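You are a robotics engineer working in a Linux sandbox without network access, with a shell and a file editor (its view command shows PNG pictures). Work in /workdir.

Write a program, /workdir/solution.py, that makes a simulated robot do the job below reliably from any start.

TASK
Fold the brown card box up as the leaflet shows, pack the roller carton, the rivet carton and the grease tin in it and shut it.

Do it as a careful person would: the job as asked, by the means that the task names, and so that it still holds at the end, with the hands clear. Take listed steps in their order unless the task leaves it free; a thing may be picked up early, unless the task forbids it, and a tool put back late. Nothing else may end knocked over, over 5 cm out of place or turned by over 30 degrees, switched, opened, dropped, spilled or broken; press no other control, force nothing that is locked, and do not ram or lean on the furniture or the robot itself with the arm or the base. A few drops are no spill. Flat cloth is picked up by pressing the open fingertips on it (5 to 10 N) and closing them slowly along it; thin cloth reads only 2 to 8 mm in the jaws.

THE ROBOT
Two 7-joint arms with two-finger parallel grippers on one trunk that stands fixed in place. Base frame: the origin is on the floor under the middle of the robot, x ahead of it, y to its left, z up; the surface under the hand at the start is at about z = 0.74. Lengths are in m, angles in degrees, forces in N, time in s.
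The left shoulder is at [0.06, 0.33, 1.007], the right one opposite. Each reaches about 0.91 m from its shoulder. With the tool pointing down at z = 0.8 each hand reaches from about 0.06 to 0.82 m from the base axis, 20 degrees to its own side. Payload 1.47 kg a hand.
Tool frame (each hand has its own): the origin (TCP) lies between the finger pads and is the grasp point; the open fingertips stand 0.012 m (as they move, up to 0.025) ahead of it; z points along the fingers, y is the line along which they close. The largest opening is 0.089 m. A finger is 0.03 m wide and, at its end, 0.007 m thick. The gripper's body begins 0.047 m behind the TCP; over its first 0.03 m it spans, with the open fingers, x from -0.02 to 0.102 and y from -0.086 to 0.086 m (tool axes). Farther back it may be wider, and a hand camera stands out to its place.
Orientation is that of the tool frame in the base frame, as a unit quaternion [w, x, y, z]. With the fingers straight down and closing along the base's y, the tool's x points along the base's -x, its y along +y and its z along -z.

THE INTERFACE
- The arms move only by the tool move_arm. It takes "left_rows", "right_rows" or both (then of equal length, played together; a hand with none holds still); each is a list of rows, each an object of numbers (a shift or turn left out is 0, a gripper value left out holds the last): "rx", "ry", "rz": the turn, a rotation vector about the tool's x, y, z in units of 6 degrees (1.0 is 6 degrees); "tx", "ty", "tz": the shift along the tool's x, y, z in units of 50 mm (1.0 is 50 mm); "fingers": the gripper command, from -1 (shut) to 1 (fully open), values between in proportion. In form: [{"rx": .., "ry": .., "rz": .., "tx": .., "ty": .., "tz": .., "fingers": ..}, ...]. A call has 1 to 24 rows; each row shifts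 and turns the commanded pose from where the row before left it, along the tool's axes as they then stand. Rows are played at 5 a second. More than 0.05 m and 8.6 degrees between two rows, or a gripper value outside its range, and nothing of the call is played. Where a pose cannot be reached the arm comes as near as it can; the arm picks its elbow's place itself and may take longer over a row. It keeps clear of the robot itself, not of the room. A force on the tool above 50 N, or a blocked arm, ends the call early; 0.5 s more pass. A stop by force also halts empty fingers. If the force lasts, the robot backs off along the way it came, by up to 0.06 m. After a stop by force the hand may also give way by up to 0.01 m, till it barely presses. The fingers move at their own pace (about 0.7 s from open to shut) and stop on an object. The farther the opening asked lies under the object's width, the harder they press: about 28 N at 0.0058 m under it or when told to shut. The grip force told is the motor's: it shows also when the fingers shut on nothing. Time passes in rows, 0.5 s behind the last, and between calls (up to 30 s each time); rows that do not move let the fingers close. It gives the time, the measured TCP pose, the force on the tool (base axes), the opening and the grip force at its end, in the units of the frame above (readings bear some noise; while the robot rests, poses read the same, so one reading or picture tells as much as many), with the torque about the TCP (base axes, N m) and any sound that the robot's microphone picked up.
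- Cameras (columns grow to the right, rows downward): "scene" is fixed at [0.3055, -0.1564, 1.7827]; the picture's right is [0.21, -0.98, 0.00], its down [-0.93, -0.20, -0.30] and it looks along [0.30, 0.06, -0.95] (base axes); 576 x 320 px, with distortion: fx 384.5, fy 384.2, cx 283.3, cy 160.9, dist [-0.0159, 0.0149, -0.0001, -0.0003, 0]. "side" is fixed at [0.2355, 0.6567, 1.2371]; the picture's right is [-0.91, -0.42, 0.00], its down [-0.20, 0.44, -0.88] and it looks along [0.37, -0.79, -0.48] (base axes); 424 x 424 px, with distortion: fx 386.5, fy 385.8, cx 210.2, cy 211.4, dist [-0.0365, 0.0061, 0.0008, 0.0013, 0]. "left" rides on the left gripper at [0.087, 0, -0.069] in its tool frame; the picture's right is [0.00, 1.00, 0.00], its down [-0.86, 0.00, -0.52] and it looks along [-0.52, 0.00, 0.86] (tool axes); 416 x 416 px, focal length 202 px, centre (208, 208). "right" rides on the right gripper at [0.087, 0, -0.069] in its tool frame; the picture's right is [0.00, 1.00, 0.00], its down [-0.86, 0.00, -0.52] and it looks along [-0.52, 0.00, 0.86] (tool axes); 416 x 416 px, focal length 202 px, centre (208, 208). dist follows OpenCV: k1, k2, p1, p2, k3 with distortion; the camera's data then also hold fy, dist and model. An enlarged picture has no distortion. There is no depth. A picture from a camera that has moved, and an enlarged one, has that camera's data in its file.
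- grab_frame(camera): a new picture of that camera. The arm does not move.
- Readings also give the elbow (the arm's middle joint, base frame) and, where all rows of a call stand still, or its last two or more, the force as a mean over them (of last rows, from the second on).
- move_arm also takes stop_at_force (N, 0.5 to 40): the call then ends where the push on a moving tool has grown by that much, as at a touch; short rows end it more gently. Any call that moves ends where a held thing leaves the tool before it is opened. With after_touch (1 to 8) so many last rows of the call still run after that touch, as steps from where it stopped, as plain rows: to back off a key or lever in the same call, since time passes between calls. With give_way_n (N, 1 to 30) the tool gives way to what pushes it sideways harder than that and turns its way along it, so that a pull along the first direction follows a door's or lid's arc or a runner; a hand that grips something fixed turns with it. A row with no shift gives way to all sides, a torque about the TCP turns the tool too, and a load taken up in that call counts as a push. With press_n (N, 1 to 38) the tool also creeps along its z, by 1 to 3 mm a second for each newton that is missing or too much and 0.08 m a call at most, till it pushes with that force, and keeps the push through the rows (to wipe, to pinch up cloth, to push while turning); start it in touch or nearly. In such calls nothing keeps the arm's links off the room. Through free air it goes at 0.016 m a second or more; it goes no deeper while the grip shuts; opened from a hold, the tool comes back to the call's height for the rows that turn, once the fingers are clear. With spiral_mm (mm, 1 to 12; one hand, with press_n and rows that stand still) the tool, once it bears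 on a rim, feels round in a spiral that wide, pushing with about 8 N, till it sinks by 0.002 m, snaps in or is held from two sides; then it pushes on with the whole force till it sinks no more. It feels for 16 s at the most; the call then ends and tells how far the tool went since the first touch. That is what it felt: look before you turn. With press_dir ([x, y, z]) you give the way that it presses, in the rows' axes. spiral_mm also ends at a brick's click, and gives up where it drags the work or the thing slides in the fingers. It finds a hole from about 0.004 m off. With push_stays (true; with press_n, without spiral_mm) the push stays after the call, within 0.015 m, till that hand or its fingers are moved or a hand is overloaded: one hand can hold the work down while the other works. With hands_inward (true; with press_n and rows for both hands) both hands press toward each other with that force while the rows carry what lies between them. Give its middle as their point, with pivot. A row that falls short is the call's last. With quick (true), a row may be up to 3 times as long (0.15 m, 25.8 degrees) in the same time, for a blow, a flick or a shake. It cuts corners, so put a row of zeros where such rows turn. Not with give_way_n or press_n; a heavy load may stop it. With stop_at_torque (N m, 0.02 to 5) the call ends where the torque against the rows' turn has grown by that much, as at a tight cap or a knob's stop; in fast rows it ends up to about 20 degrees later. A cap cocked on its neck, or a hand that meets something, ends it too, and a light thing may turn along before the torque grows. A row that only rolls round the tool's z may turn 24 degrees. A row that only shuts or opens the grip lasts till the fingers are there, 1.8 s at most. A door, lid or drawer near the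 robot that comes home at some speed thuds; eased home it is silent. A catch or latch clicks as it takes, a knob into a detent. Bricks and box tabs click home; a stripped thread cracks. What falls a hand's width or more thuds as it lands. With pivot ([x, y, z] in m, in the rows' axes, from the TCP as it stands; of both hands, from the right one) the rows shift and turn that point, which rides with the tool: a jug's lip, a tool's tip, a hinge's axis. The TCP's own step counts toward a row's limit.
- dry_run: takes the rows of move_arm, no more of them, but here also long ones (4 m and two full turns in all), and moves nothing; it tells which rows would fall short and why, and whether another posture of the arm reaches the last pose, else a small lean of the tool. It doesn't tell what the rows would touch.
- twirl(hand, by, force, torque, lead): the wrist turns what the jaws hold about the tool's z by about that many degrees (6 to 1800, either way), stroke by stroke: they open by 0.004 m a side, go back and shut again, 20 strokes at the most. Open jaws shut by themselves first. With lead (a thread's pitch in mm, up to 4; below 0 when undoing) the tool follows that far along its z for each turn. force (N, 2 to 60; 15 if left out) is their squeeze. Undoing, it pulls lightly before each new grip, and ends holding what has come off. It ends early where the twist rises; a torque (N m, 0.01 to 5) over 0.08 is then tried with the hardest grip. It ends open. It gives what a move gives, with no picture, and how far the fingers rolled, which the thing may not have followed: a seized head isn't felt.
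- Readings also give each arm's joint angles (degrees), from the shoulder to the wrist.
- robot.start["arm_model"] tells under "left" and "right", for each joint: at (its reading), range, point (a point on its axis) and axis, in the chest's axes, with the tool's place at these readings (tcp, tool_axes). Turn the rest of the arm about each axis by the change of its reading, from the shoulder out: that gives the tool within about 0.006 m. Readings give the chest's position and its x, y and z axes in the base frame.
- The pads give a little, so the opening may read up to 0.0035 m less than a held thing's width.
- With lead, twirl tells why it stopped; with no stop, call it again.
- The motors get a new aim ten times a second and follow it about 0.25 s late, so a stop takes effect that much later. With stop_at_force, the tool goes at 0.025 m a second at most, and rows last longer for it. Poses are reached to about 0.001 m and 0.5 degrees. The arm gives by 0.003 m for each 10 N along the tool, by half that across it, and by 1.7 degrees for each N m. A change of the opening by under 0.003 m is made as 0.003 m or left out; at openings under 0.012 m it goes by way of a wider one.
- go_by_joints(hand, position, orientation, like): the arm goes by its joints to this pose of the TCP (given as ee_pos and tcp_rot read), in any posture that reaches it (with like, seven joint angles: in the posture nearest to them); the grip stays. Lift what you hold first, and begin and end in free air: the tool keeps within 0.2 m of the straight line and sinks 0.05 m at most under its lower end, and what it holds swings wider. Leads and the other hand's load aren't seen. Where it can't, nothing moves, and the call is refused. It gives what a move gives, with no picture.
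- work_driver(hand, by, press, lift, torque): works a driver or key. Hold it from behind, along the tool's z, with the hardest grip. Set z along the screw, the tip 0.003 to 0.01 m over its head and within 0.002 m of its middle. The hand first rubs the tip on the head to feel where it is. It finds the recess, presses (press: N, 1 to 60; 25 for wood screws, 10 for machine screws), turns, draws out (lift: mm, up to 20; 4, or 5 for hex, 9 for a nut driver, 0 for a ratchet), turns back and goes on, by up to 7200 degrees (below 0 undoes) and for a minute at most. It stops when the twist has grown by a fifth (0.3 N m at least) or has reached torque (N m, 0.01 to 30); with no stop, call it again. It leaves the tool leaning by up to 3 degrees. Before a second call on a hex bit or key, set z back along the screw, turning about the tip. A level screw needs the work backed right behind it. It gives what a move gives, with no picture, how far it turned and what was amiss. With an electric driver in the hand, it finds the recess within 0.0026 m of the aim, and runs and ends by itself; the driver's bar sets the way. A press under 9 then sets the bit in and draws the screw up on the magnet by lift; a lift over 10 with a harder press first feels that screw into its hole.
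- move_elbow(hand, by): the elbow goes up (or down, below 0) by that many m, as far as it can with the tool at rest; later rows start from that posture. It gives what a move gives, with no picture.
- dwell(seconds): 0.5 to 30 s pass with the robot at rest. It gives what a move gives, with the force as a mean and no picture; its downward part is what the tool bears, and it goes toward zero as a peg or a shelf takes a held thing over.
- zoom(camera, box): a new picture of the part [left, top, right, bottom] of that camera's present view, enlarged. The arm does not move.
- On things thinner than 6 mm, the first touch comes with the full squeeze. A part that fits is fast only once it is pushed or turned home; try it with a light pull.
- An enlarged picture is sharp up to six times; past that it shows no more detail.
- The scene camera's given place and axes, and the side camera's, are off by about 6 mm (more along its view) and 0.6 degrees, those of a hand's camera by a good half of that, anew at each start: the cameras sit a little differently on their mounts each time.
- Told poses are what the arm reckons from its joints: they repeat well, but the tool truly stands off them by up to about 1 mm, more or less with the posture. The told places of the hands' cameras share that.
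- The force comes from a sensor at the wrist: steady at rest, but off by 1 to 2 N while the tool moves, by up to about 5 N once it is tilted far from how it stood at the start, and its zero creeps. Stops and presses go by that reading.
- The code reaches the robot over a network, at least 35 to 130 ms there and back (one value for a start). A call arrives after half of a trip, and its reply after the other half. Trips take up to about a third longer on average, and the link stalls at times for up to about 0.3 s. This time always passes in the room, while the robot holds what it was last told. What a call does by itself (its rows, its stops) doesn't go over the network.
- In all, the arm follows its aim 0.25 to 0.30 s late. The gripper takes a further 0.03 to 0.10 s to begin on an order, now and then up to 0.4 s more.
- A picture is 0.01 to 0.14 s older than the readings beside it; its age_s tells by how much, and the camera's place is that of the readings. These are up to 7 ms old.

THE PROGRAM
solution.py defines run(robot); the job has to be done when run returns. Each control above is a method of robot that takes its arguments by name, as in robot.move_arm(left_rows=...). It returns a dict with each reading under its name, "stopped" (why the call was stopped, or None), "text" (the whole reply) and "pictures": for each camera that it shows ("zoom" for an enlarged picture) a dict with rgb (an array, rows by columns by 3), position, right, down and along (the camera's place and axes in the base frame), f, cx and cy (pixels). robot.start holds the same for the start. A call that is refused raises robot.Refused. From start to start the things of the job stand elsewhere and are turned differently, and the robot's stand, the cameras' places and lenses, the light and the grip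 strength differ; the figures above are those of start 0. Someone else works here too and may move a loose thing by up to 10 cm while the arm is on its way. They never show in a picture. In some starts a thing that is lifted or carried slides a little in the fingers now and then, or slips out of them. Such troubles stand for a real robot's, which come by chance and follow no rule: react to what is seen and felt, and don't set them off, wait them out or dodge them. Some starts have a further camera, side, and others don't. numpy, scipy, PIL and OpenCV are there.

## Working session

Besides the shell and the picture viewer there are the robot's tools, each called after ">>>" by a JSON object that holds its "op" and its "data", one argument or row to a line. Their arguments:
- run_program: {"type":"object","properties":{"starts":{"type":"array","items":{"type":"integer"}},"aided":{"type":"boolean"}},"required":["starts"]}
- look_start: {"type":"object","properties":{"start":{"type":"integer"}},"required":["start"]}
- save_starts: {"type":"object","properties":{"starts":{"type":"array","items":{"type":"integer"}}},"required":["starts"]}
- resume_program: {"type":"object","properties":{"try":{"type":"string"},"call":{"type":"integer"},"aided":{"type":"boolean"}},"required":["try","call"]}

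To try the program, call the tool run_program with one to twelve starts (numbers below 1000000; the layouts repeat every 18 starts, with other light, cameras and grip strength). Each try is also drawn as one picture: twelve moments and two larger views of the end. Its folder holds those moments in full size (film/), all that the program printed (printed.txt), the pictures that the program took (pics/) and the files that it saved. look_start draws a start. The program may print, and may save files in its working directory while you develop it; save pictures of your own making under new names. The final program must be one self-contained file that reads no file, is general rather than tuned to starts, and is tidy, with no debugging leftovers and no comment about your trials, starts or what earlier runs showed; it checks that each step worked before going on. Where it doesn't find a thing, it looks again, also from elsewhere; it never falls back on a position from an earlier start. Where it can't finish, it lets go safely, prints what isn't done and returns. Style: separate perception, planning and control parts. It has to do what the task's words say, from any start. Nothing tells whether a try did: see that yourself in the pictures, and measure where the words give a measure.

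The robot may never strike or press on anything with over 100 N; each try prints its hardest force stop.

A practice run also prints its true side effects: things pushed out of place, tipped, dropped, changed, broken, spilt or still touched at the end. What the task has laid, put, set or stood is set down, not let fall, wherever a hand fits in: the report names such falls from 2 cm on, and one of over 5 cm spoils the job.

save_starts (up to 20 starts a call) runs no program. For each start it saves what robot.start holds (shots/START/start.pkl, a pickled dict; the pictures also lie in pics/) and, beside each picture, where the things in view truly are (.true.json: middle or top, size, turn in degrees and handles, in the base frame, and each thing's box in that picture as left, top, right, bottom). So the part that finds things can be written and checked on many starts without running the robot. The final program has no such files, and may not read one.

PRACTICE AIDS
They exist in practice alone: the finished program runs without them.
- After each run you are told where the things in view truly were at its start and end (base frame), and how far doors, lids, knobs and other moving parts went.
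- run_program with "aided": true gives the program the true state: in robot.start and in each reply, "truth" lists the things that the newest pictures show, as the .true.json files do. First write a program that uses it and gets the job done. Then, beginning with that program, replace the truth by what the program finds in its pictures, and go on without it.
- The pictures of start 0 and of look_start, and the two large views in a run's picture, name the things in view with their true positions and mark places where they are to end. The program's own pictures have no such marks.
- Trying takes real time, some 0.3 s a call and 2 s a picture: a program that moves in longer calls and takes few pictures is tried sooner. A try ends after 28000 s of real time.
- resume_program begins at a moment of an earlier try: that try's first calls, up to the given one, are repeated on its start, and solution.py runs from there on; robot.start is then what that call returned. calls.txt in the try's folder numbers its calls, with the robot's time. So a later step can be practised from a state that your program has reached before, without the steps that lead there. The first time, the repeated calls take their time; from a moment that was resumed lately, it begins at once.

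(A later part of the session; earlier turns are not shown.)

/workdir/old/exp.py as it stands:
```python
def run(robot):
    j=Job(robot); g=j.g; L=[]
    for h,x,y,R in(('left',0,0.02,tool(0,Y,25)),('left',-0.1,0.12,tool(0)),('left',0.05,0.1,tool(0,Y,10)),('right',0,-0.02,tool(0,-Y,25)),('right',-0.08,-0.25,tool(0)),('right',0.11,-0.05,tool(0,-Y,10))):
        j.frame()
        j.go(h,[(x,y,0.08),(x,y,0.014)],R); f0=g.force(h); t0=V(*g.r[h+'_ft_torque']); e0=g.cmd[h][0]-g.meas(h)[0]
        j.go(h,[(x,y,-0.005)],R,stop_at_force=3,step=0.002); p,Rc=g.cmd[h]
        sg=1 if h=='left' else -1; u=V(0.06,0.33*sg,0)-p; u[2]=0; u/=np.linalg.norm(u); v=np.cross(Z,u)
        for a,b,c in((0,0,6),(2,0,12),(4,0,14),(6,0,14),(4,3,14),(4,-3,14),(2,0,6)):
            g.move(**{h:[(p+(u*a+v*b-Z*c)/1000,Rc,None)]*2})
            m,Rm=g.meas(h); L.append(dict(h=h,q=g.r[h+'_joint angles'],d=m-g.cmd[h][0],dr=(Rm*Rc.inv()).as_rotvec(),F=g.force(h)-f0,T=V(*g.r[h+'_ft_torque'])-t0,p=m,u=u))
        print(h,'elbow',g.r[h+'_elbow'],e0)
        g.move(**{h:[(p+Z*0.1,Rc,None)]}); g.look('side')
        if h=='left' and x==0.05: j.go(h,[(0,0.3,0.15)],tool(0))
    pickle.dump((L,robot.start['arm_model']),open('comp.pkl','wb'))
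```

```bash
cd /workdir; ls; cat mk.sh; wc -l src/* skills.py ctl.py dev.py exp.py
```

```text
__pycache__
ctl.py
dev.py
exp.py
fitc.py
geo.py
lay.py
mk.sh
mont.py
old
ortho.py
pics
runs
shots
show.py
skills.py
solution.py
src
start0
table.py
v
cat src/1_base.py src/2_perception.py src/3_planning.py src/4_control.py dev.py exp.py > solution.py; python3 -m py_compile solution.py
  179 src/1_base.py
  206 src/2_perception.py
   45 src/3_planning.py
  155 src/4_control.py
  291 skills.py
  209 ctl.py
   38 dev.py
   23 exp.py
 1146 total
```

```bash
cd /workdir; cat src/1_base.py src/2_perception.py
```

```text
"""Folds a card box from its flat blank, packs three things in it and shuts it.

Lengths are in mm, angles in degrees, forces in N. World axes are those of the robot's base, with z = 0 on the table.
The box's own frame lies in the middle of its floor: Y points to the front wall, X to the far side.
"""
import re

import cv2
import numpy as np
from scipy import ndimage
from scipy.optimize import least_squares
from scipy.spatial.transform import Rotation as Rot

# ---------------------------------------------------------------------------------------------------------------------
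# Geometry
# ---------------------------------------------------------------------------------------------------------------------

TABLE_TOP = np.array([0, 0, 0.74])
X, Y, Z = np.eye(3)


class Trouble(Exception):
    """A step did not go as planned."""


def vec(*values):
    return np.array(values, float)


def unit(a):
    return a / np.linalg.norm(a, axis=-1, keepdims=True)


def sind(angle):
    return np.sin(np.radians(angle))


def cosd(angle):
    return np.cos(np.radians(angle))


def wrap(angle, period=360):
    return (angle + period / 2) % period - period / 2


def ramp(value, low, high):
    return np.clip((value - low) / (high - low), 0, 1)


def in_mm(position):
    return (np.array(position) - TABLE_TOP) * 1000


def yawed(angle):
    return Rot.from_euler('z', angle, degrees=True)


class Frame:
    """A place and a heading on the table."""

    def __init__(self, x, y, yaw=0.0):
        self.origin, self.yaw = vec(x, y, 0), yaw
        self.axes = np.array([[cosd(yaw), -sind(yaw), 0], [sind(yaw), cosd(yaw), 0], [0, 0, 1]])

    def world(self, points):
        return self.origin + np.asarray(points, float) @ self.axes.T

    def local(self, points):
        return (points - self.origin) @ self.axes

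    def towards(self, other, share):
        x, y, _ = self.origin + share * (other.origin - self.origin)
        return Frame(x, y, self.yaw + share * wrap(other.yaw - self.yaw))


class Panel:
    """A convex piece of card, drawn in the flat blank, that folds up about a crease of its parent."""

    HALF = 1.5

    def __init__(self, parent, hinge, out, outline):
        self.parent, self.hinge, self.out = parent, vec(*hinge, self.HALF), out
        self.corners = np.array([(x, y, self.HALF) for x, y in outline], float)
        sides = np.roll(self.corners, -1, 0) - self.corners
        normals = unit(np.cross(sides, Z))
        normals *= np.sign(np.sum(normals * (self.corners - self.corners.mean(0)), 1))[:, None]
        self.normals = np.vstack([normals, Z, -Z])
        self.limits = np.r_[np.sum(normals * self.corners, 1), 2 * self.HALF, 0]
        marks = [(corner + side * share + face * self.HALF * Z, unit(side))
                 for corner, side in zip(self.corners, sides) for face in (1, -1)
                 for count in [int(np.linalg.norm(side) // 7)] for share in (np.arange(count) + 0.5) / max(count, 1)]
        self.marks, self.tangents = map(np.array, zip(*marks))


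def draw_blank():
    def both(half):
        return half + [(-x, y) for x, y in half[::-1]]

    panels = {
        'floor': Panel(None, (0, 0), Y, both([(86.6, -91.7), (86.6, 91.7)])),
        'front wall': Panel('floor', (0, 91.7), Y, both([(87.5, 91.7), (87.5, 144.6)])),
        'wall top': Panel('front wall', (0, 144.6), Y, both([(85, 144.6), (85, 151.2)])),
        'inner wall': Panel('wall top', (0, 151.2), Y, both([(83.7, 151.2), (80.8, 202.2)])),
        'back wall': Panel('floor', (0, -91.7), -Y, both([(85, -91.7), (85, -144.6)])),
        'lid': Panel('back wall', (0, -144.6), -Y, both([(82, -144.6), (82, -317.5)])),
        'flap': Panel('lid', (0, -317.5), -Y, both([(77.5, -317.5), (65.5, -363)])),
    }
    ear = [(88.5, 88.3), (137.6, 88.3), (137.6, 128), (127.5, 148), (88.5, 148)]
    wing = [(82, -151), (97, -157.5), (109.5, -169.5), (119.5, -185), (127, -203), (127, -294), (82, -312.5)]
    tab = [(28, 202.2), (65, 202.2), (65, 205), (28, 205)]
    for side, sx in (('far', 1), ('near', -1)):
        def placed(outline, sy=1):
            return [(sx * x, sy * y) for x, y in outline]

        wall = [(86.6, -88.3), (139.6, -88.3), (139.6, 88.3), (86.6, 88.3)]
        panels[f'{side} side'] = Panel('floor', (sx * 86.6, 0), sx * X, placed(wall))
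        panels[f'{side} front ear'] = Panel(f'{side} side', (0, 88.3), Y, placed(ear))
        panels[f'{side} back ear'] = Panel(f'{side} side', (0, -88.3), -Y, placed(ear, -1))
        panels[f'{side} wing'] = Panel('lid', (sx * 82, 0), sx * X, placed(wing))
        panels[f'{side} tab'] = Panel('inner wall', (0, 202.2), Y, placed(tab))
    return panels


PANELS = draw_blank()


class Box(Frame):
    """Where the box lies and how far each panel is folded."""

    def __init__(self, x, y, yaw, folds=None):
        super().__init__(x, y, yaw)
        self.folds = {name: 0.0 for name in PANELS} | (folds or {})
        self.placed = {None: (self.axes, self.origin)}
        for name, panel in PANELS.items():
            axes, origin = self.placed[panel.parent]
            turn = cv2.Rodrigues(vec(panel.out[1], -panel.out[0], 0) * np.radians(self.folds[name]))[0]
            self.placed[name] = axes @ turn, origin + axes @ (panel.hinge - turn @ panel.hinge)

    def values(self):
        return {'x': self.origin[0], 'y': self.origin[1], 'yaw': self.yaw} | self.folds

    def having(self, changes):
        values = self.values() | changes
        return Box(values.pop('x'), values.pop('y'), values.pop('yaw'), values)

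    def marks(self, ahead=0.0):
        """Points along all edges of all panels."""
        return np.vstack([(panel.marks + ahead * panel.tangents) @ self.placed[name][0].T + self.placed[name][1]
                          for name, panel in PANELS.items()])

    def covers(self, eye, rays):
        """Which rays from the eye meet card."""
        hit = np.zeros(len(rays), bool)
        for name, panel in PANELS.items():
            axes, origin = self.placed[name]
            normals = panel.normals @ axes.T
            rates = normals @ rays.T + 1e-12
            ranges = (panel.limits - normals @ (eye - origin))[:, None] / rates
            hit |= np.where(rates < 0, ranges, 0).max(0) < np.where(rates > 0, ranges, np.inf).min(0)
        return hit


class Item:
    """A thing to pack: its size, the printed patch on its top, the colours of that patch and its place in the box."""

    def __init__(self, size, patch, colours, berth):
        self.length, self.width, self.height = size
        self.patch, self.colours, self.berth = patch, colours, berth
        self.round = self.length == self.width

    def within(self, x, y, length, width):
        return np.hypot(x, y) < length / 2 if self.round else (abs(x) < length / 2) & (abs(y) < width / 2)


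ITEMS = {
    'roller carton': Item((80, 50, 20), (71, 41), ('white', 'blue'), (0, -45)),
    'rivet carton': Item((60, 40, 17), (52, 32), ('white', 'red'), (-36, 32)),
    'grease tin': Item((50, 50, 17), (47, 47), ('yellow', 'not yellow'), (41, 28)),
}


# ---------------------------------------------------------------------------------------------------------------------
# Perception
# ---------------------------------------------------------------------------------------------------------------------

class View:
    """One picture of a hand camera, sorted into colours.

    The mount holds the camera's shift and turn off its told pose, and the arm's own error along x and y.
    """

    TABLE_COLOUR = vec(118, 143, 164)
    FREE_ROWS = 340

    def __init__(self, hand, picture, mount):
        self.hand, self.mount = hand, mount
        self.focal, self.centre = picture['f'], vec(picture['cx'], picture['cy']) - 0.5
        self.told = in_mm(picture['position']), np.array([picture[axis] for axis in ('right', 'down', 'along')])
        rgb = cv2.GaussianBlur(np.float32(picture['rgb'][:self.FREE_ROWS]), (0, 0), 0.6) + 4
        table = (rgb[..., 2] > 1.12 * rgb[..., 0]) & (rgb[..., 2] > 70)
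        if table.sum() > 1500:
            rgb *= np.float32(self.TABLE_COLOUR / np.median(rgb[table], 0))
        red, green, blue = cv2.split(rgb)
        warmth, redness = np.log(red / blue), np.log(red / green)
        lit = cv2.erode(ramp(rgb.max(2), 42, 56), np.ones((3, 3), np.uint8))
        yellow = ramp(np.log(np.minimum(red, green) / blue), 0.7, 0.95)
        self.maps = {
            'lit': lit, 'contrast': red - blue, 'yellow': yellow * lit, 'not yellow': 1 - yellow,
            'card': ramp(warmth, 0.24, 0.38) * (1 - yellow) * ramp(redness, 0.6, 0.45) * lit,
            'blue': ramp(warmth, -0.06, -0.2) * ramp(green / blue, 1.05, 1.0) * lit,
            'red': ramp((red + blue) / green, 2.08, 2.25) * (red > blue) * lit,
            'white': ramp(abs(warmth - 0.04), 0.26, 0.14) * ramp(blue, 85, 125),
        }

    def camera(self, mount=None):
        place, axes = self.told
        mount = self.mount if mount is None else mount
        return place + mount[:3] @ axes + vec(*mount[6:], 0), cv2.Rodrigues(np.radians(mount[3:6]))[0] @ axes

    def project(self, points, mount=None):
        place, axes = self.camera(mount)
        seen = (points - place) @ axes.T
        return self.centre + self.focal * seen[..., :2] / np.maximum(seen[..., 2:], 1)

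    def sample(self, name, pixels):
        u, v = np.float32(np.atleast_2d(*np.moveaxis(np.clip(pixels, -9, 999), -1, 0)))
        return cv2.remap(self.maps[name], u, v, cv2.INTER_LINEAR).reshape(pixels.shape[:-1])

    def covered(self, box, pixels):
        place, axes = self.camera()
        return box.covers(place, np.c_[(pixels - self.centre) / self.focal, np.ones(len(pixels))] @ axes)

    def outline(self, box):
        """The marks that lie on the box's silhouette: their numbers, pixels and outward normals."""
        pixels = self.project(box.marks())
        along = self.project(box.marks(1.0)) - pixels
        marks = np.flatnonzero((self.sample('lit', pixels) > 0.5) & (np.linalg.norm(along, axis=1) > 0.1))
        normals = unit(along[marks]) @ [[0, 1], [-1, 0]]
        marks, normals = np.r_[marks, marks], np.r_[normals, -normals]
        for step, covered in ((0.35, False), (4, False), (-2, True)):
            keep = self.covered(box, pixels[marks] + step * normals) == covered
            marks, normals = marks[keep], normals[keep]
        return marks, pixels[marks], normals

    def edges(self, box, reach):
        """Where the picture shows the card's edge, within so many pixels of each mark on the silhouette."""
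        marks, pixels, normals = self.outline(box)
        if not len(marks):
            return marks, pixels, normals
        steps = np.arange(-reach - 3, reach + 3.1, 0.5)
        lines = pixels[:, None] + steps[:, None] * normals[:, None]
        card, lit = self.sample('card', lines), self.sample('lit', lines)
        fall = -ndimage.gaussian_filter1d(self.sample('contrast', lines), 1.6, order=1)[:, 5:-5]
        fitting = (card[:, :-10] > 0.5) & (card[:, 10:] < 0.5) & (lit[:, 10:] > 0.5)
        fitting[:, 1:-1] &= (fall[:, 1:-1] >= fall[:, :-2]) & (fall[:, 1:-1] > fall[:, 2:]) & (fall[:, 1:-1] > 2)
        best = 1 + np.argmax((fitting * fall / (1 + (steps[5:-5] / reach) ** 2))[:, 1:-1], 1)
        rows = np.flatnonzero(fitting[np.arange(len(marks)), best])
        before, peak, after = (fall[rows, best[rows] + k] for k in (-1, 0, 1))
        offset = steps[5 + best[rows]] + 0.25 * (before - after) / (before - 2 * peak + after)
        return marks[rows], pixels[rows] + offset[:, None] * normals[rows], normals[rows]

    def verdict(self, box):
        """How many marks on the silhouette the picture confirms, and how many it refutes."""
        _, pixels, normals = self.outline(box)
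        if not len(pixels):
            return vec(0, 0)
        inside, outside = pixels - 2.5 * normals, pixels + 3.5 * normals
        spills, lacks = self.sample('card', outside) > 0.5, self.sample('blue', inside) > 0.5
        return vec(np.sum((self.sample('card', inside) > 0.5) & ~spills), np.sum(spills | lacks))

    def overlap(self, box):
        """The more of the silhouette is filled with card, and the less with anything else, the higher."""
        rows, columns = np.mgrid[:self.FREE_ROWS:4, :self.maps['card'].shape[1]:4].reshape(2, -1)
        gain = (1.6 * self.maps['card'] - 0.4 * self.maps['blue'] - 0.6 * self.maps['lit'])[rows, columns]
        return gain[self.covered(box, np.c_[columns, rows])].sum()


def grid(centre, half_x, half_y, step):
    """Points of a level grid; rows run along x and columns along y."""
    i, j = np.mgrid[-int(half_x / step):int(half_x / step) + 1, -int(half_y / step):int(half_y / step) + 1]
    return centre + step * np.stack([i, j, 0 * i], -1)


def correlate(image, pattern):
    return cv2.filter2D(np.float32(image), -1, np.float32(pattern), borderType=cv2.BORDER_CONSTANT)


def search_box(views, box, reach, turn):
    """The rough pose of the box within reach and turn of the one given, by laying its silhouette over the table."""
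    step, size = 5.0, 440
    floor, patch = grid(box.origin, reach + size, reach + size, step), grid(vec(0, 0, 0), size, size, step)
    layers = []
    for view in views:
        pixels, eye = view.project(floor), view.camera()[0]
        shape = box.covers(eye, (patch + box.origin - eye).reshape(-1, 3)).reshape(patch.shape[:2])
        pattern = ndimage.binary_dilation(shape, iterations=6) * (2.0 * shape - 1)
        layers.append((view.sample('card', pixels) - view.sample('blue', pixels), pattern))
    middle = slice(int(size / step), -int(size / step))
    best = (-np.inf, box)
    for yaw in np.arange(-turn, turn + 1, 2.5):
        spin = cv2.getRotationMatrix2D((size / step, size / step), yaw, 1)
        score = sum(correlate(seen, cv2.warpAffine(pattern, spin, pattern.shape)) for seen, pattern in layers)
        score = score[middle, middle]
        if score.max() > best[0]:
            x, y, _ = floor[middle, middle][np.unravel_index(score.argmax(), score.shape)]
            best = score.max(), box.having({'x': x, 'y': y, 'yaw': box.yaw + yaw})
    return best[1]


def fit_box(views, box, spreads, calibrate=False):
    """Fits the values named in spreads (and the cameras' mountings) to the edges seen. Gives the box and its doubts."""
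    names, hands = list(spreads), sorted({view.hand for view in views}) if calibrate else []
    start = np.r_[[box.values()[name] for name in names], np.zeros(8 * len(hands))]
    spread = np.r_[list(spreads.values()), [4, 4, 4, 0.5, 0.5, 0.5, 1, 1] * len(hands)]

    def unpack(values):
        return box.having(dict(zip(names, values))), dict(zip(hands, values[len(names):].reshape(-1, 8)))

    def misses(values):
        trial, mounts = unpack(values)
        marks = trial.marks()
        return np.concatenate([np.sum((view.project(marks[numbers], mounts.get(view.hand)) - pixels) * normals, 1)
                               for view, (numbers, pixels, normals) in zip(views, edges)])

    values = start.copy()
    for reach in (12, 8, 4, 2.5, 2.5):
        edges = [view.edges(unpack(values)[0], reach) for view in views]
        miss = misses(values)
        slopes = np.array([misses(values + 0.05 * step) - miss for step in np.eye(len(values))]) / 0.05
        change = 0 * values
        for _ in range(5):
            weighted = slopes / (1 + ((miss + change @ slopes) / (0.25 * reach)) ** 2)
            doubt = np.linalg.inv(weighted @ slopes.T + np.diag(spread ** -2.0))
            change = doubt @ ((start - values) / spread ** 2 - weighted @ miss)
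        values += change
        for view in views:
            view.mount = unpack(values)[1].get(view.hand, view.mount)
    return unpack(values)[0], dict(zip(names, np.sqrt(np.diag(doubt))))


def shows(views, box):
    """Whether the pictures bear out this state of the box."""
    confirmed, refuted = sum(view.verdict(box) for view in views)
    return confirmed > 20 and refuted < 0.15 * confirmed


def find_item(view, item, centre, reach, step=1.5):
    """The best match for the item's top within reach of the centre: how good it is (up to 1) and its frame."""
    tops = grid(vec(*centre[:2], item.height), reach + 50, reach + 50, step)
    patch, rim = (view.sample(colour, view.project(tops)) for colour in item.colours)
    offsets = grid(vec(0, 0, 0), 50, 50, step)
    best = (0, None)
    for yaw in np.arange(0, 1 if item.round else 180, 2 * step):
        x, y, _ = np.moveaxis(Frame(0, 0, yaw).local(offsets), -1, 0)
        inner = item.within(x, y, *item.patch)
        ring = item.within(x, y, *np.add(item.patch, 9)) & ~inner
        score = correlate(patch, inner / inner.sum()) ** 2 * correlate(rim, ring / ring.sum())
        if score.max() > best[0]:
            best = score.max(), Frame(*tops[np.unravel_index(score.argmax(), score.shape)][:2], yaw)
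    return best


class Table:
    """The blue top on which the box lies: its front edge, its ends, and how far back it is free."""

    STEP = 4.0

    def __init__(self, views, box):
        floor = grid(box.origin, 500, 800, self.STEP)
        blue = np.max([view.sample('blue', view.project(floor)) for view in views], 0) > 0.6
        under = box.covers(box.origin + 1e5 * Z, (floor - box.origin - 1e5 * Z).reshape(-1, 3)).reshape(blue.shape)
        parts, _ = ndimage.label(ndimage.binary_opening(blue, iterations=2))
        beside = parts[ndimage.binary_dilation(under, iterations=6)]
        top = np.isin(parts, beside[beside > 0])
        columns = np.flatnonzero(top.sum(0) > 6)
        if len(columns) < 50:
            raise Trouble('the table is not in view')
        xs, self.ys = floor[:, 0, 0], floor[0, columns, 1]
        self.front = np.percentile(xs[top[:, columns].argmax(0)], 15) - self.STEP / 2
        self.depths = ndimage.median_filter(xs[::-1][(top | under)[::-1, columns].argmax(0)], 9)
        self.right, self.left = self.ys[0], self.ys[-1]

    def back(self, y):
        """The x at which something tall (the leaflet, the wall) begins."""
        return np.interp(y, self.ys[8:-8], self.depths[8:-8])
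```

```bash
cd /workdir; cat src/3_planning.py src/4_control.py dev.py exp.py
```

```text
# ---------------------------------------------------------------------------------------------------------------------
# Planning
# ---------------------------------------------------------------------------------------------------------------------

HANDS = ('left', 'right')
SIGN = {'left': 1, 'right': -1}
OTHER = {'left': 'right', 'right': 'left'}
SHOULDERS = {hand: vec(60, 330 * SIGN[hand], 267) for hand in HANDS}
OPEN = 88.9
FINGERTIPS = np.array([(a * x, b * y, z) for x, y, z in ((12.5, 6, 0), (15.5, 6, -4), (8, 12.5, -10))
                       for a in (1, -1) for b in (1, -1)])


def heading(direction):
    return np.degrees(np.arctan2(direction[1], direction[0]))


def leant(R, way, lean):
    return Rot.from_rotvec(np.cross(Z, way) * np.radians(lean)) * R


def tool(camera, way=X, lean=0):
    """Fingers down, the camera on the side given, the wrist leaning the way given."""
    return leant(Rot.from_matrix(np.array([camera, np.cross(camera, Z), -Z]).T), way, lean)


def aslant(hand, lean):
    """Camera and wrist toward the hand's own side, which leaves room for the other hand."""
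    return tool(SIGN[hand] * Y, SIGN[hand] * Y, lean)


def tip_ahead(width):
    """How far the fingertips stand ahead of the TCP."""
    return np.sqrt(55 ** 2 - (35.465 - (OPEN - width) / 2) ** 2) - 29.9


def lowest(R):
    return R.apply(FINGERTIPS)[:, 2].min()


def pose_in(frame, tip, R, width=0.0, across=0.0):
    """The pose that puts the fingertips (or the point so far across from their middle) at a place in the frame."""
    return frame.world(np.asarray(tip, float) - R.apply([0, across, tip_ahead(width)])), yawed(frame.yaw) * R, width


# ---------------------------------------------------------------------------------------------------------------------
# Control: the arms
# ---------------------------------------------------------------------------------------------------------------------

class Chain:
    """The joints of one arm, to ask for a posture with the elbow up and the wrist unflipped."""

    def __init__(self, start, hand):
        model, self.sign = start['arm_model'][hand], SIGN[hand]
        chest, place = np.array(start['chest axes']).T, np.array(start['chest position'])
        self.at, self.range = np.array(model['at']), np.array(model['range'])
        self.axes, self.points = np.array(model['axis']) @ chest.T, in_mm(np.array(model['point']) @ chest.T + place)
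        self.tcp, self.tool = in_mm(chest @ model['tcp'] + place), chest @ np.array(model['tool_axes']).T

    def forward(self, joints):
        p, R = self.tcp, self.tool
        turns = Rot.from_rotvec(self.axes * np.radians(joints - self.at)[:, None]).as_matrix()
        for turn, point in zip(turns[::-1], self.points[::-1]):
            p, R = point + turn @ (p - point), turn @ R
        return p, Rot.from_matrix(R)

    def posture(self, p, R):
        def miss(joints):
            q, Q = self.forward(joints)
            return np.r_[q - p, np.degrees((Q * R.inv()).as_rotvec()) * 4, joints[2] * 0.03, joints[4] * 0.02]

        azimuth, yaw = heading(p - self.points[0]), heading(R.apply(X))
        low, high = self.range[:, 0] + 6, self.range[:, 1] - 6
        seed = vec(-self.sign * azimuth, 30, 0, 110, 0, 40, wrap(self.sign * (yaw - azimuth)))
        return least_squares(miss, np.clip(seed, low + 1, high - 1), bounds=(low, high), max_nfev=40).x


class Arms:
    """Moves the arms through poses: (place of the TCP, its orientation, the opening or None to keep it)."""

    def __init__(self, robot):
        self.robot, self.reading, self.aim = robot, robot.start, {}
        robot = dev_robot(robot)  #dev
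        self.chains = {hand: Chain(robot.start, hand) for hand in HANDS}
        self.zero = {hand: np.zeros(3) for hand in HANDS}
        for hand in HANDS:
            self.sync(hand)

    def pose(self, hand):
        w, x, y, z = self.reading[hand + '_tcp_rot']
        return in_mm(self.reading[hand + '_ee_pos']), Rot.from_quat([x, y, z, w])

    def sync(self, hand):
        self.aim[hand] = self.pose(hand)

    def force(self, hand):
        return np.array(self.reading[hand + '_contact_force']) - self.zero[hand]

    def width(self, hand):
        return self.reading[hand + '_grip_width'] * 1000

    def tip(self, hand):
        p, R = self.pose(hand)
        return p + R.apply(Z) * tip_ahead(self.width(hand))

    def wait(self, seconds):
        self.reading = self.robot.dwell(seconds=seconds)
        dev_note(self)  #dev

    def tare(self, hand):
        """Takes the force read now, in free air, as none."""
        self.wait(0.5)
        self.zero[hand] = np.array(self.reading[hand + '_contact_force'])

    def give(self, hand, force):
        """How far the arm yields to a force on its tool."""
        back = (SHOULDERS[hand] - self.pose(hand)[0]) * [1, 1, 0]
        reach = np.linalg.norm(back) / 1000
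        axes = np.array([unit(back), np.cross(Z, unit(back)), Z])
        softness = np.array([[0.42, 0, -0.29], [0, 1.75 * reach, 0], [-0.29, 0, 1.27 * reach]])
        return axes.T @ softness @ axes @ force

    def _rows(self, hand, poses):
        (p0, R0), rows = self.aim[hand], []
        for p, R, width in poses:
            shift, turn = R0.inv().apply(p - p0) / 50, np.degrees((R0.inv() * R).as_rotvec()) / 6
            row = dict(zip(('tx', 'ty', 'tz', 'rx', 'ry', 'rz'), map(float, (*shift, *turn))))
            if width is not None:
                row['fingers'] = float(np.clip(2 * width / OPEN - 1, -1, 1))
            rows.append(row)
            p0, R0 = p, R
        return rows

    def _divide(self, paths, step):
        """Cuts the paths into equally many rows, none longer than the step."""
        at, rows = {hand: self.aim[hand] for hand in paths}, {hand: [] for hand in paths}
        for poses in zip(*paths.values()):
            legs = {hand: (p - at[hand][0], (at[hand][1].inv() * R).as_rotvec(), width)
                    for hand, (p, R, width) in zip(paths, poses)}
            count = max(max(np.linalg.norm(shift) / step, np.degrees(np.linalg.norm(turn)) / 8)
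                        for shift, turn, _ in legs.values())
            count = max(1, int(np.ceil(count - 1e-6)))
            for hand, (shift, turn, width) in legs.items():
                p, R = at[hand]
                rows[hand] += [(p + shift * share, R * Rot.from_rotvec(turn * share), width)
                               for share in np.arange(1, count + 1) / count]
                at[hand] = rows[hand][-1][:2]
        return rows

    def move(self, paths, step=40, carrying=False, **options):
        """Follows a path with each hand named. Tells whether stop_at_force ended it; any other stop is trouble."""
        while all(paths.values()):
            paths = self._divide(paths, step)
            rows = {hand + '_rows': self._rows(hand, path[:24]) for hand, path in paths.items()}
            try:
                self.reading = self.robot.move_arm(**rows, **options)
            except self.robot.Refused as refusal:
                raise Trouble(f'a move was refused ({refusal})')
            dev_note(self)  #dev
            stopped, text = self.reading['stopped'], self.reading['text']
            for hand, path in paths.items():
                self.aim[hand] = path[:24][-1][:2]
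                if stopped or 'press_n' in options or f'{hand} hand out of reach' in text:
                    self.sync(hand)
            row = re.search(r'stopped in row (\d+)', text)
            emptied = bool(stopped) and 'left the tool' in text
            if emptied and carrying:
                raise Trouble('it slipped out of the fingers')
            if stopped and not (emptied and row):
                for hand in HANDS:
                    self.sync(hand)
                if 'stop_at_force' in options:
                    return True
                raise Trouble(f'the arm was stopped ({stopped})')
            paths = {hand: path[int(row[1]) if stopped else 24:] for hand, path in paths.items()}
        return False

    def shift(self, hand, by, width=None, **options):
        p, R = self.aim[hand]
        return self.move({hand: [(p + by, R, width)]}, **options)

    def grip(self, hand, width):
        self.shift(hand, 0 * Z, width)

    def travel(self, hand, p, R, width=None):
        """Goes through free air by the joints, which keeps the posture from drifting."""
        if width is not None and abs(width - self.width(hand)) > 3:
            self.grip(hand, width)
        joints, (x, y, z, w) = self.chains[hand].posture(p, R), R.as_quat()
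        try:
            self.reading = self.robot.go_by_joints(hand=hand, position=(p / 1000 + TABLE_TOP).tolist(),
                                                   orientation=[w, x, y, z], like=joints.tolist())
        except self.robot.Refused as refusal:
            raise Trouble(f'the {hand} hand cannot get there ({refusal})')
        dev_note(self); dev_travel(self, hand, joints)  #dev
        self.sync(hand)
        if self.reading['stopped']:
            raise Trouble(f'the {hand} hand was stopped on its way')
import pickle as _pickle
np.set_printoptions(precision=1, suppress=True, linewidth=200)
TRUTH = {}
NAMES = {'right side': 'near side', 'left side': 'far side', 'right front ear': 'near front ear', 'left front ear': 'far front ear', 'right back ear': 'near back ear', 'left back ear': 'far back ear', 'lid flap': 'flap', 'right lid wing': 'near wing', 'left lid wing': 'far wing'}
SHORT = {'near side': 'ns', 'far side': 'fs', 'near front ear': 'nfe', 'far front ear': 'ffe', 'near back ear': 'nbe', 'far back ear': 'fbe', 'front wall': 'fw', 'wall top': 'wt', 'inner wall': 'iw', 'back wall': 'bw', 'lid': 'lid', 'flap': 'flap', 'near wing': 'nw', 'far wing': 'fwg'}
def dev_truth(r):
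    t = r.get('truth')
    if t is None: return
    if isinstance(t, dict): t = t.get('things', [])
    seen = []
    for x in t:
        k = x['name'].replace('brown card box ', ''); k = NAMES.get(k, k); TRUTH[k] = x; seen.append(k)
    TRUTH['seen'] = seen
def dev_note(a):
    r = a.reading; dev_truth(r)
    with open('joints.txt', 'a') as f: print('%6.1f' % r['time_s'], *['%s %s p%s' % (h[0], np.array(r[h + '_joint angles']).round(), (np.array(r[h + '_ee_pos']) * 1000).round()) for h in ('left', 'right')], r['right_elbow'], file=f)
    extra = [l for l in r['text'].split('\n') if not l.startswith(('time_s', 'left_', 'right_', 'chest')) and not any(k in l for k in ('joints allow', 'as much as was asked', 'stops so far', 'hardest press'))]
    if extra: dev_print('   >>', r['time_s'], r['stopped'], ' | '.join(extra)[:200])
def dev_print(*a):
    with open('log.txt', 'a') as f: print(*a, file=f)
def dev_box():
    b = TRUTH.get('brown card box')
    if b: return Box(b['centre'][0] * 1000, b['centre'][1] * 1000, wrap(b['yaw'] + 180), {k: TRUTH[k]['now'] for k in SHORT if k in TRUTH})
def dev_text(b, only=SHORT):
    if b is None: return ''
    return '%.1f %.1f y%.1f ' % (*b.origin[:2], b.yaw) + ' '.join('%s%.0f' % (SHORT[k], b.folds[k]) for k in SHORT if k in only and abs(b.folds[k]) > 1.5)
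def dev_log(j, tag, *hands):
    dev_print('%5.1f' % j.arms.reading['time_s'], tag, *['%s %s F%s w%.1f' % (h[0], j.box.local(j.arms.tip(h)), j.arms.force(h) @ j.box.axes, j.arms.width(h)) for h in hands], 'T', dev_text(dev_box(), TRUTH.get('seen', [])))
def dev_travel(a, hand, joints):
    d = np.array(a.reading[hand + '_joint angles']) - joints
    if abs(d).max() > 12: dev_print('   travel', hand, joints.round(), 'got', np.array(a.reading[hand + '_joint angles']).round())
DUMPS = [0]
def dev_dump(tag, **data):
    DUMPS[0] += 1
    with open('d%03d_%s.pkl' % (DUMPS[0], tag), 'wb') as f: _pickle.dump(dict(data, truth=dict(TRUTH)), f)
def dev_robot(robot):
    if 'arm_model' in robot.start: return robot
    return type('R', (), {'start': RESUME['start']})
def run(robot):
    arms = Arms(robot); dev_truth(robot.start)
    views = [View(h, robot.start['pictures'][h]) for h in HANDS]
    box = search_box(views, Box(550, 0, 0), 300, 45)
    pics = [(h, robot.start['pictures'][h]) for h in HANDS]
    spot = Frame(*box.origin[:2])
    for cam, x, z in ((-1, -30, 260), (1, -10, 240), (0, 0, 220)):
        for h in HANDS:
            y = {'left': 150, 'right': -250}[h] if cam else {'left': 110, 'right': -250}[h]
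            arms.travel(h, *pose_in(spot, (x, y, z), tool(cam * X) if cam else aslant(h, 0), 0 if cam == 0 else OPEN))
        arms.wait(0.5)
        for h in HANDS:
            g = robot.grab_frame(camera=h); dev_truth(g); pics.append((h, g['pictures'][h]))
    dev_dump('cal', pics=pics)
    if abs(box.origin[0] - 591) < 12 and abs(box.origin[1] + 59) < 12:
        for cam, lean in ((X, 13), (-Y, 10), (X, 0)):
          for y in (-170, -250, -330):
            out = []
            for x in (320, 300, 280, 260, 240, 220):
                p, R, _ = pose_in(Frame(0, 0), (x, y, 5), tool(cam, -Y, lean))
                rows = arms._rows('right', [(p, R, None)])
                t = robot.dry_run(right_rows=rows)['text']; out.append(t[:90].replace('\n', ' '))
            dev_print(cam, lean, y, *out, sep='\n    ')
```

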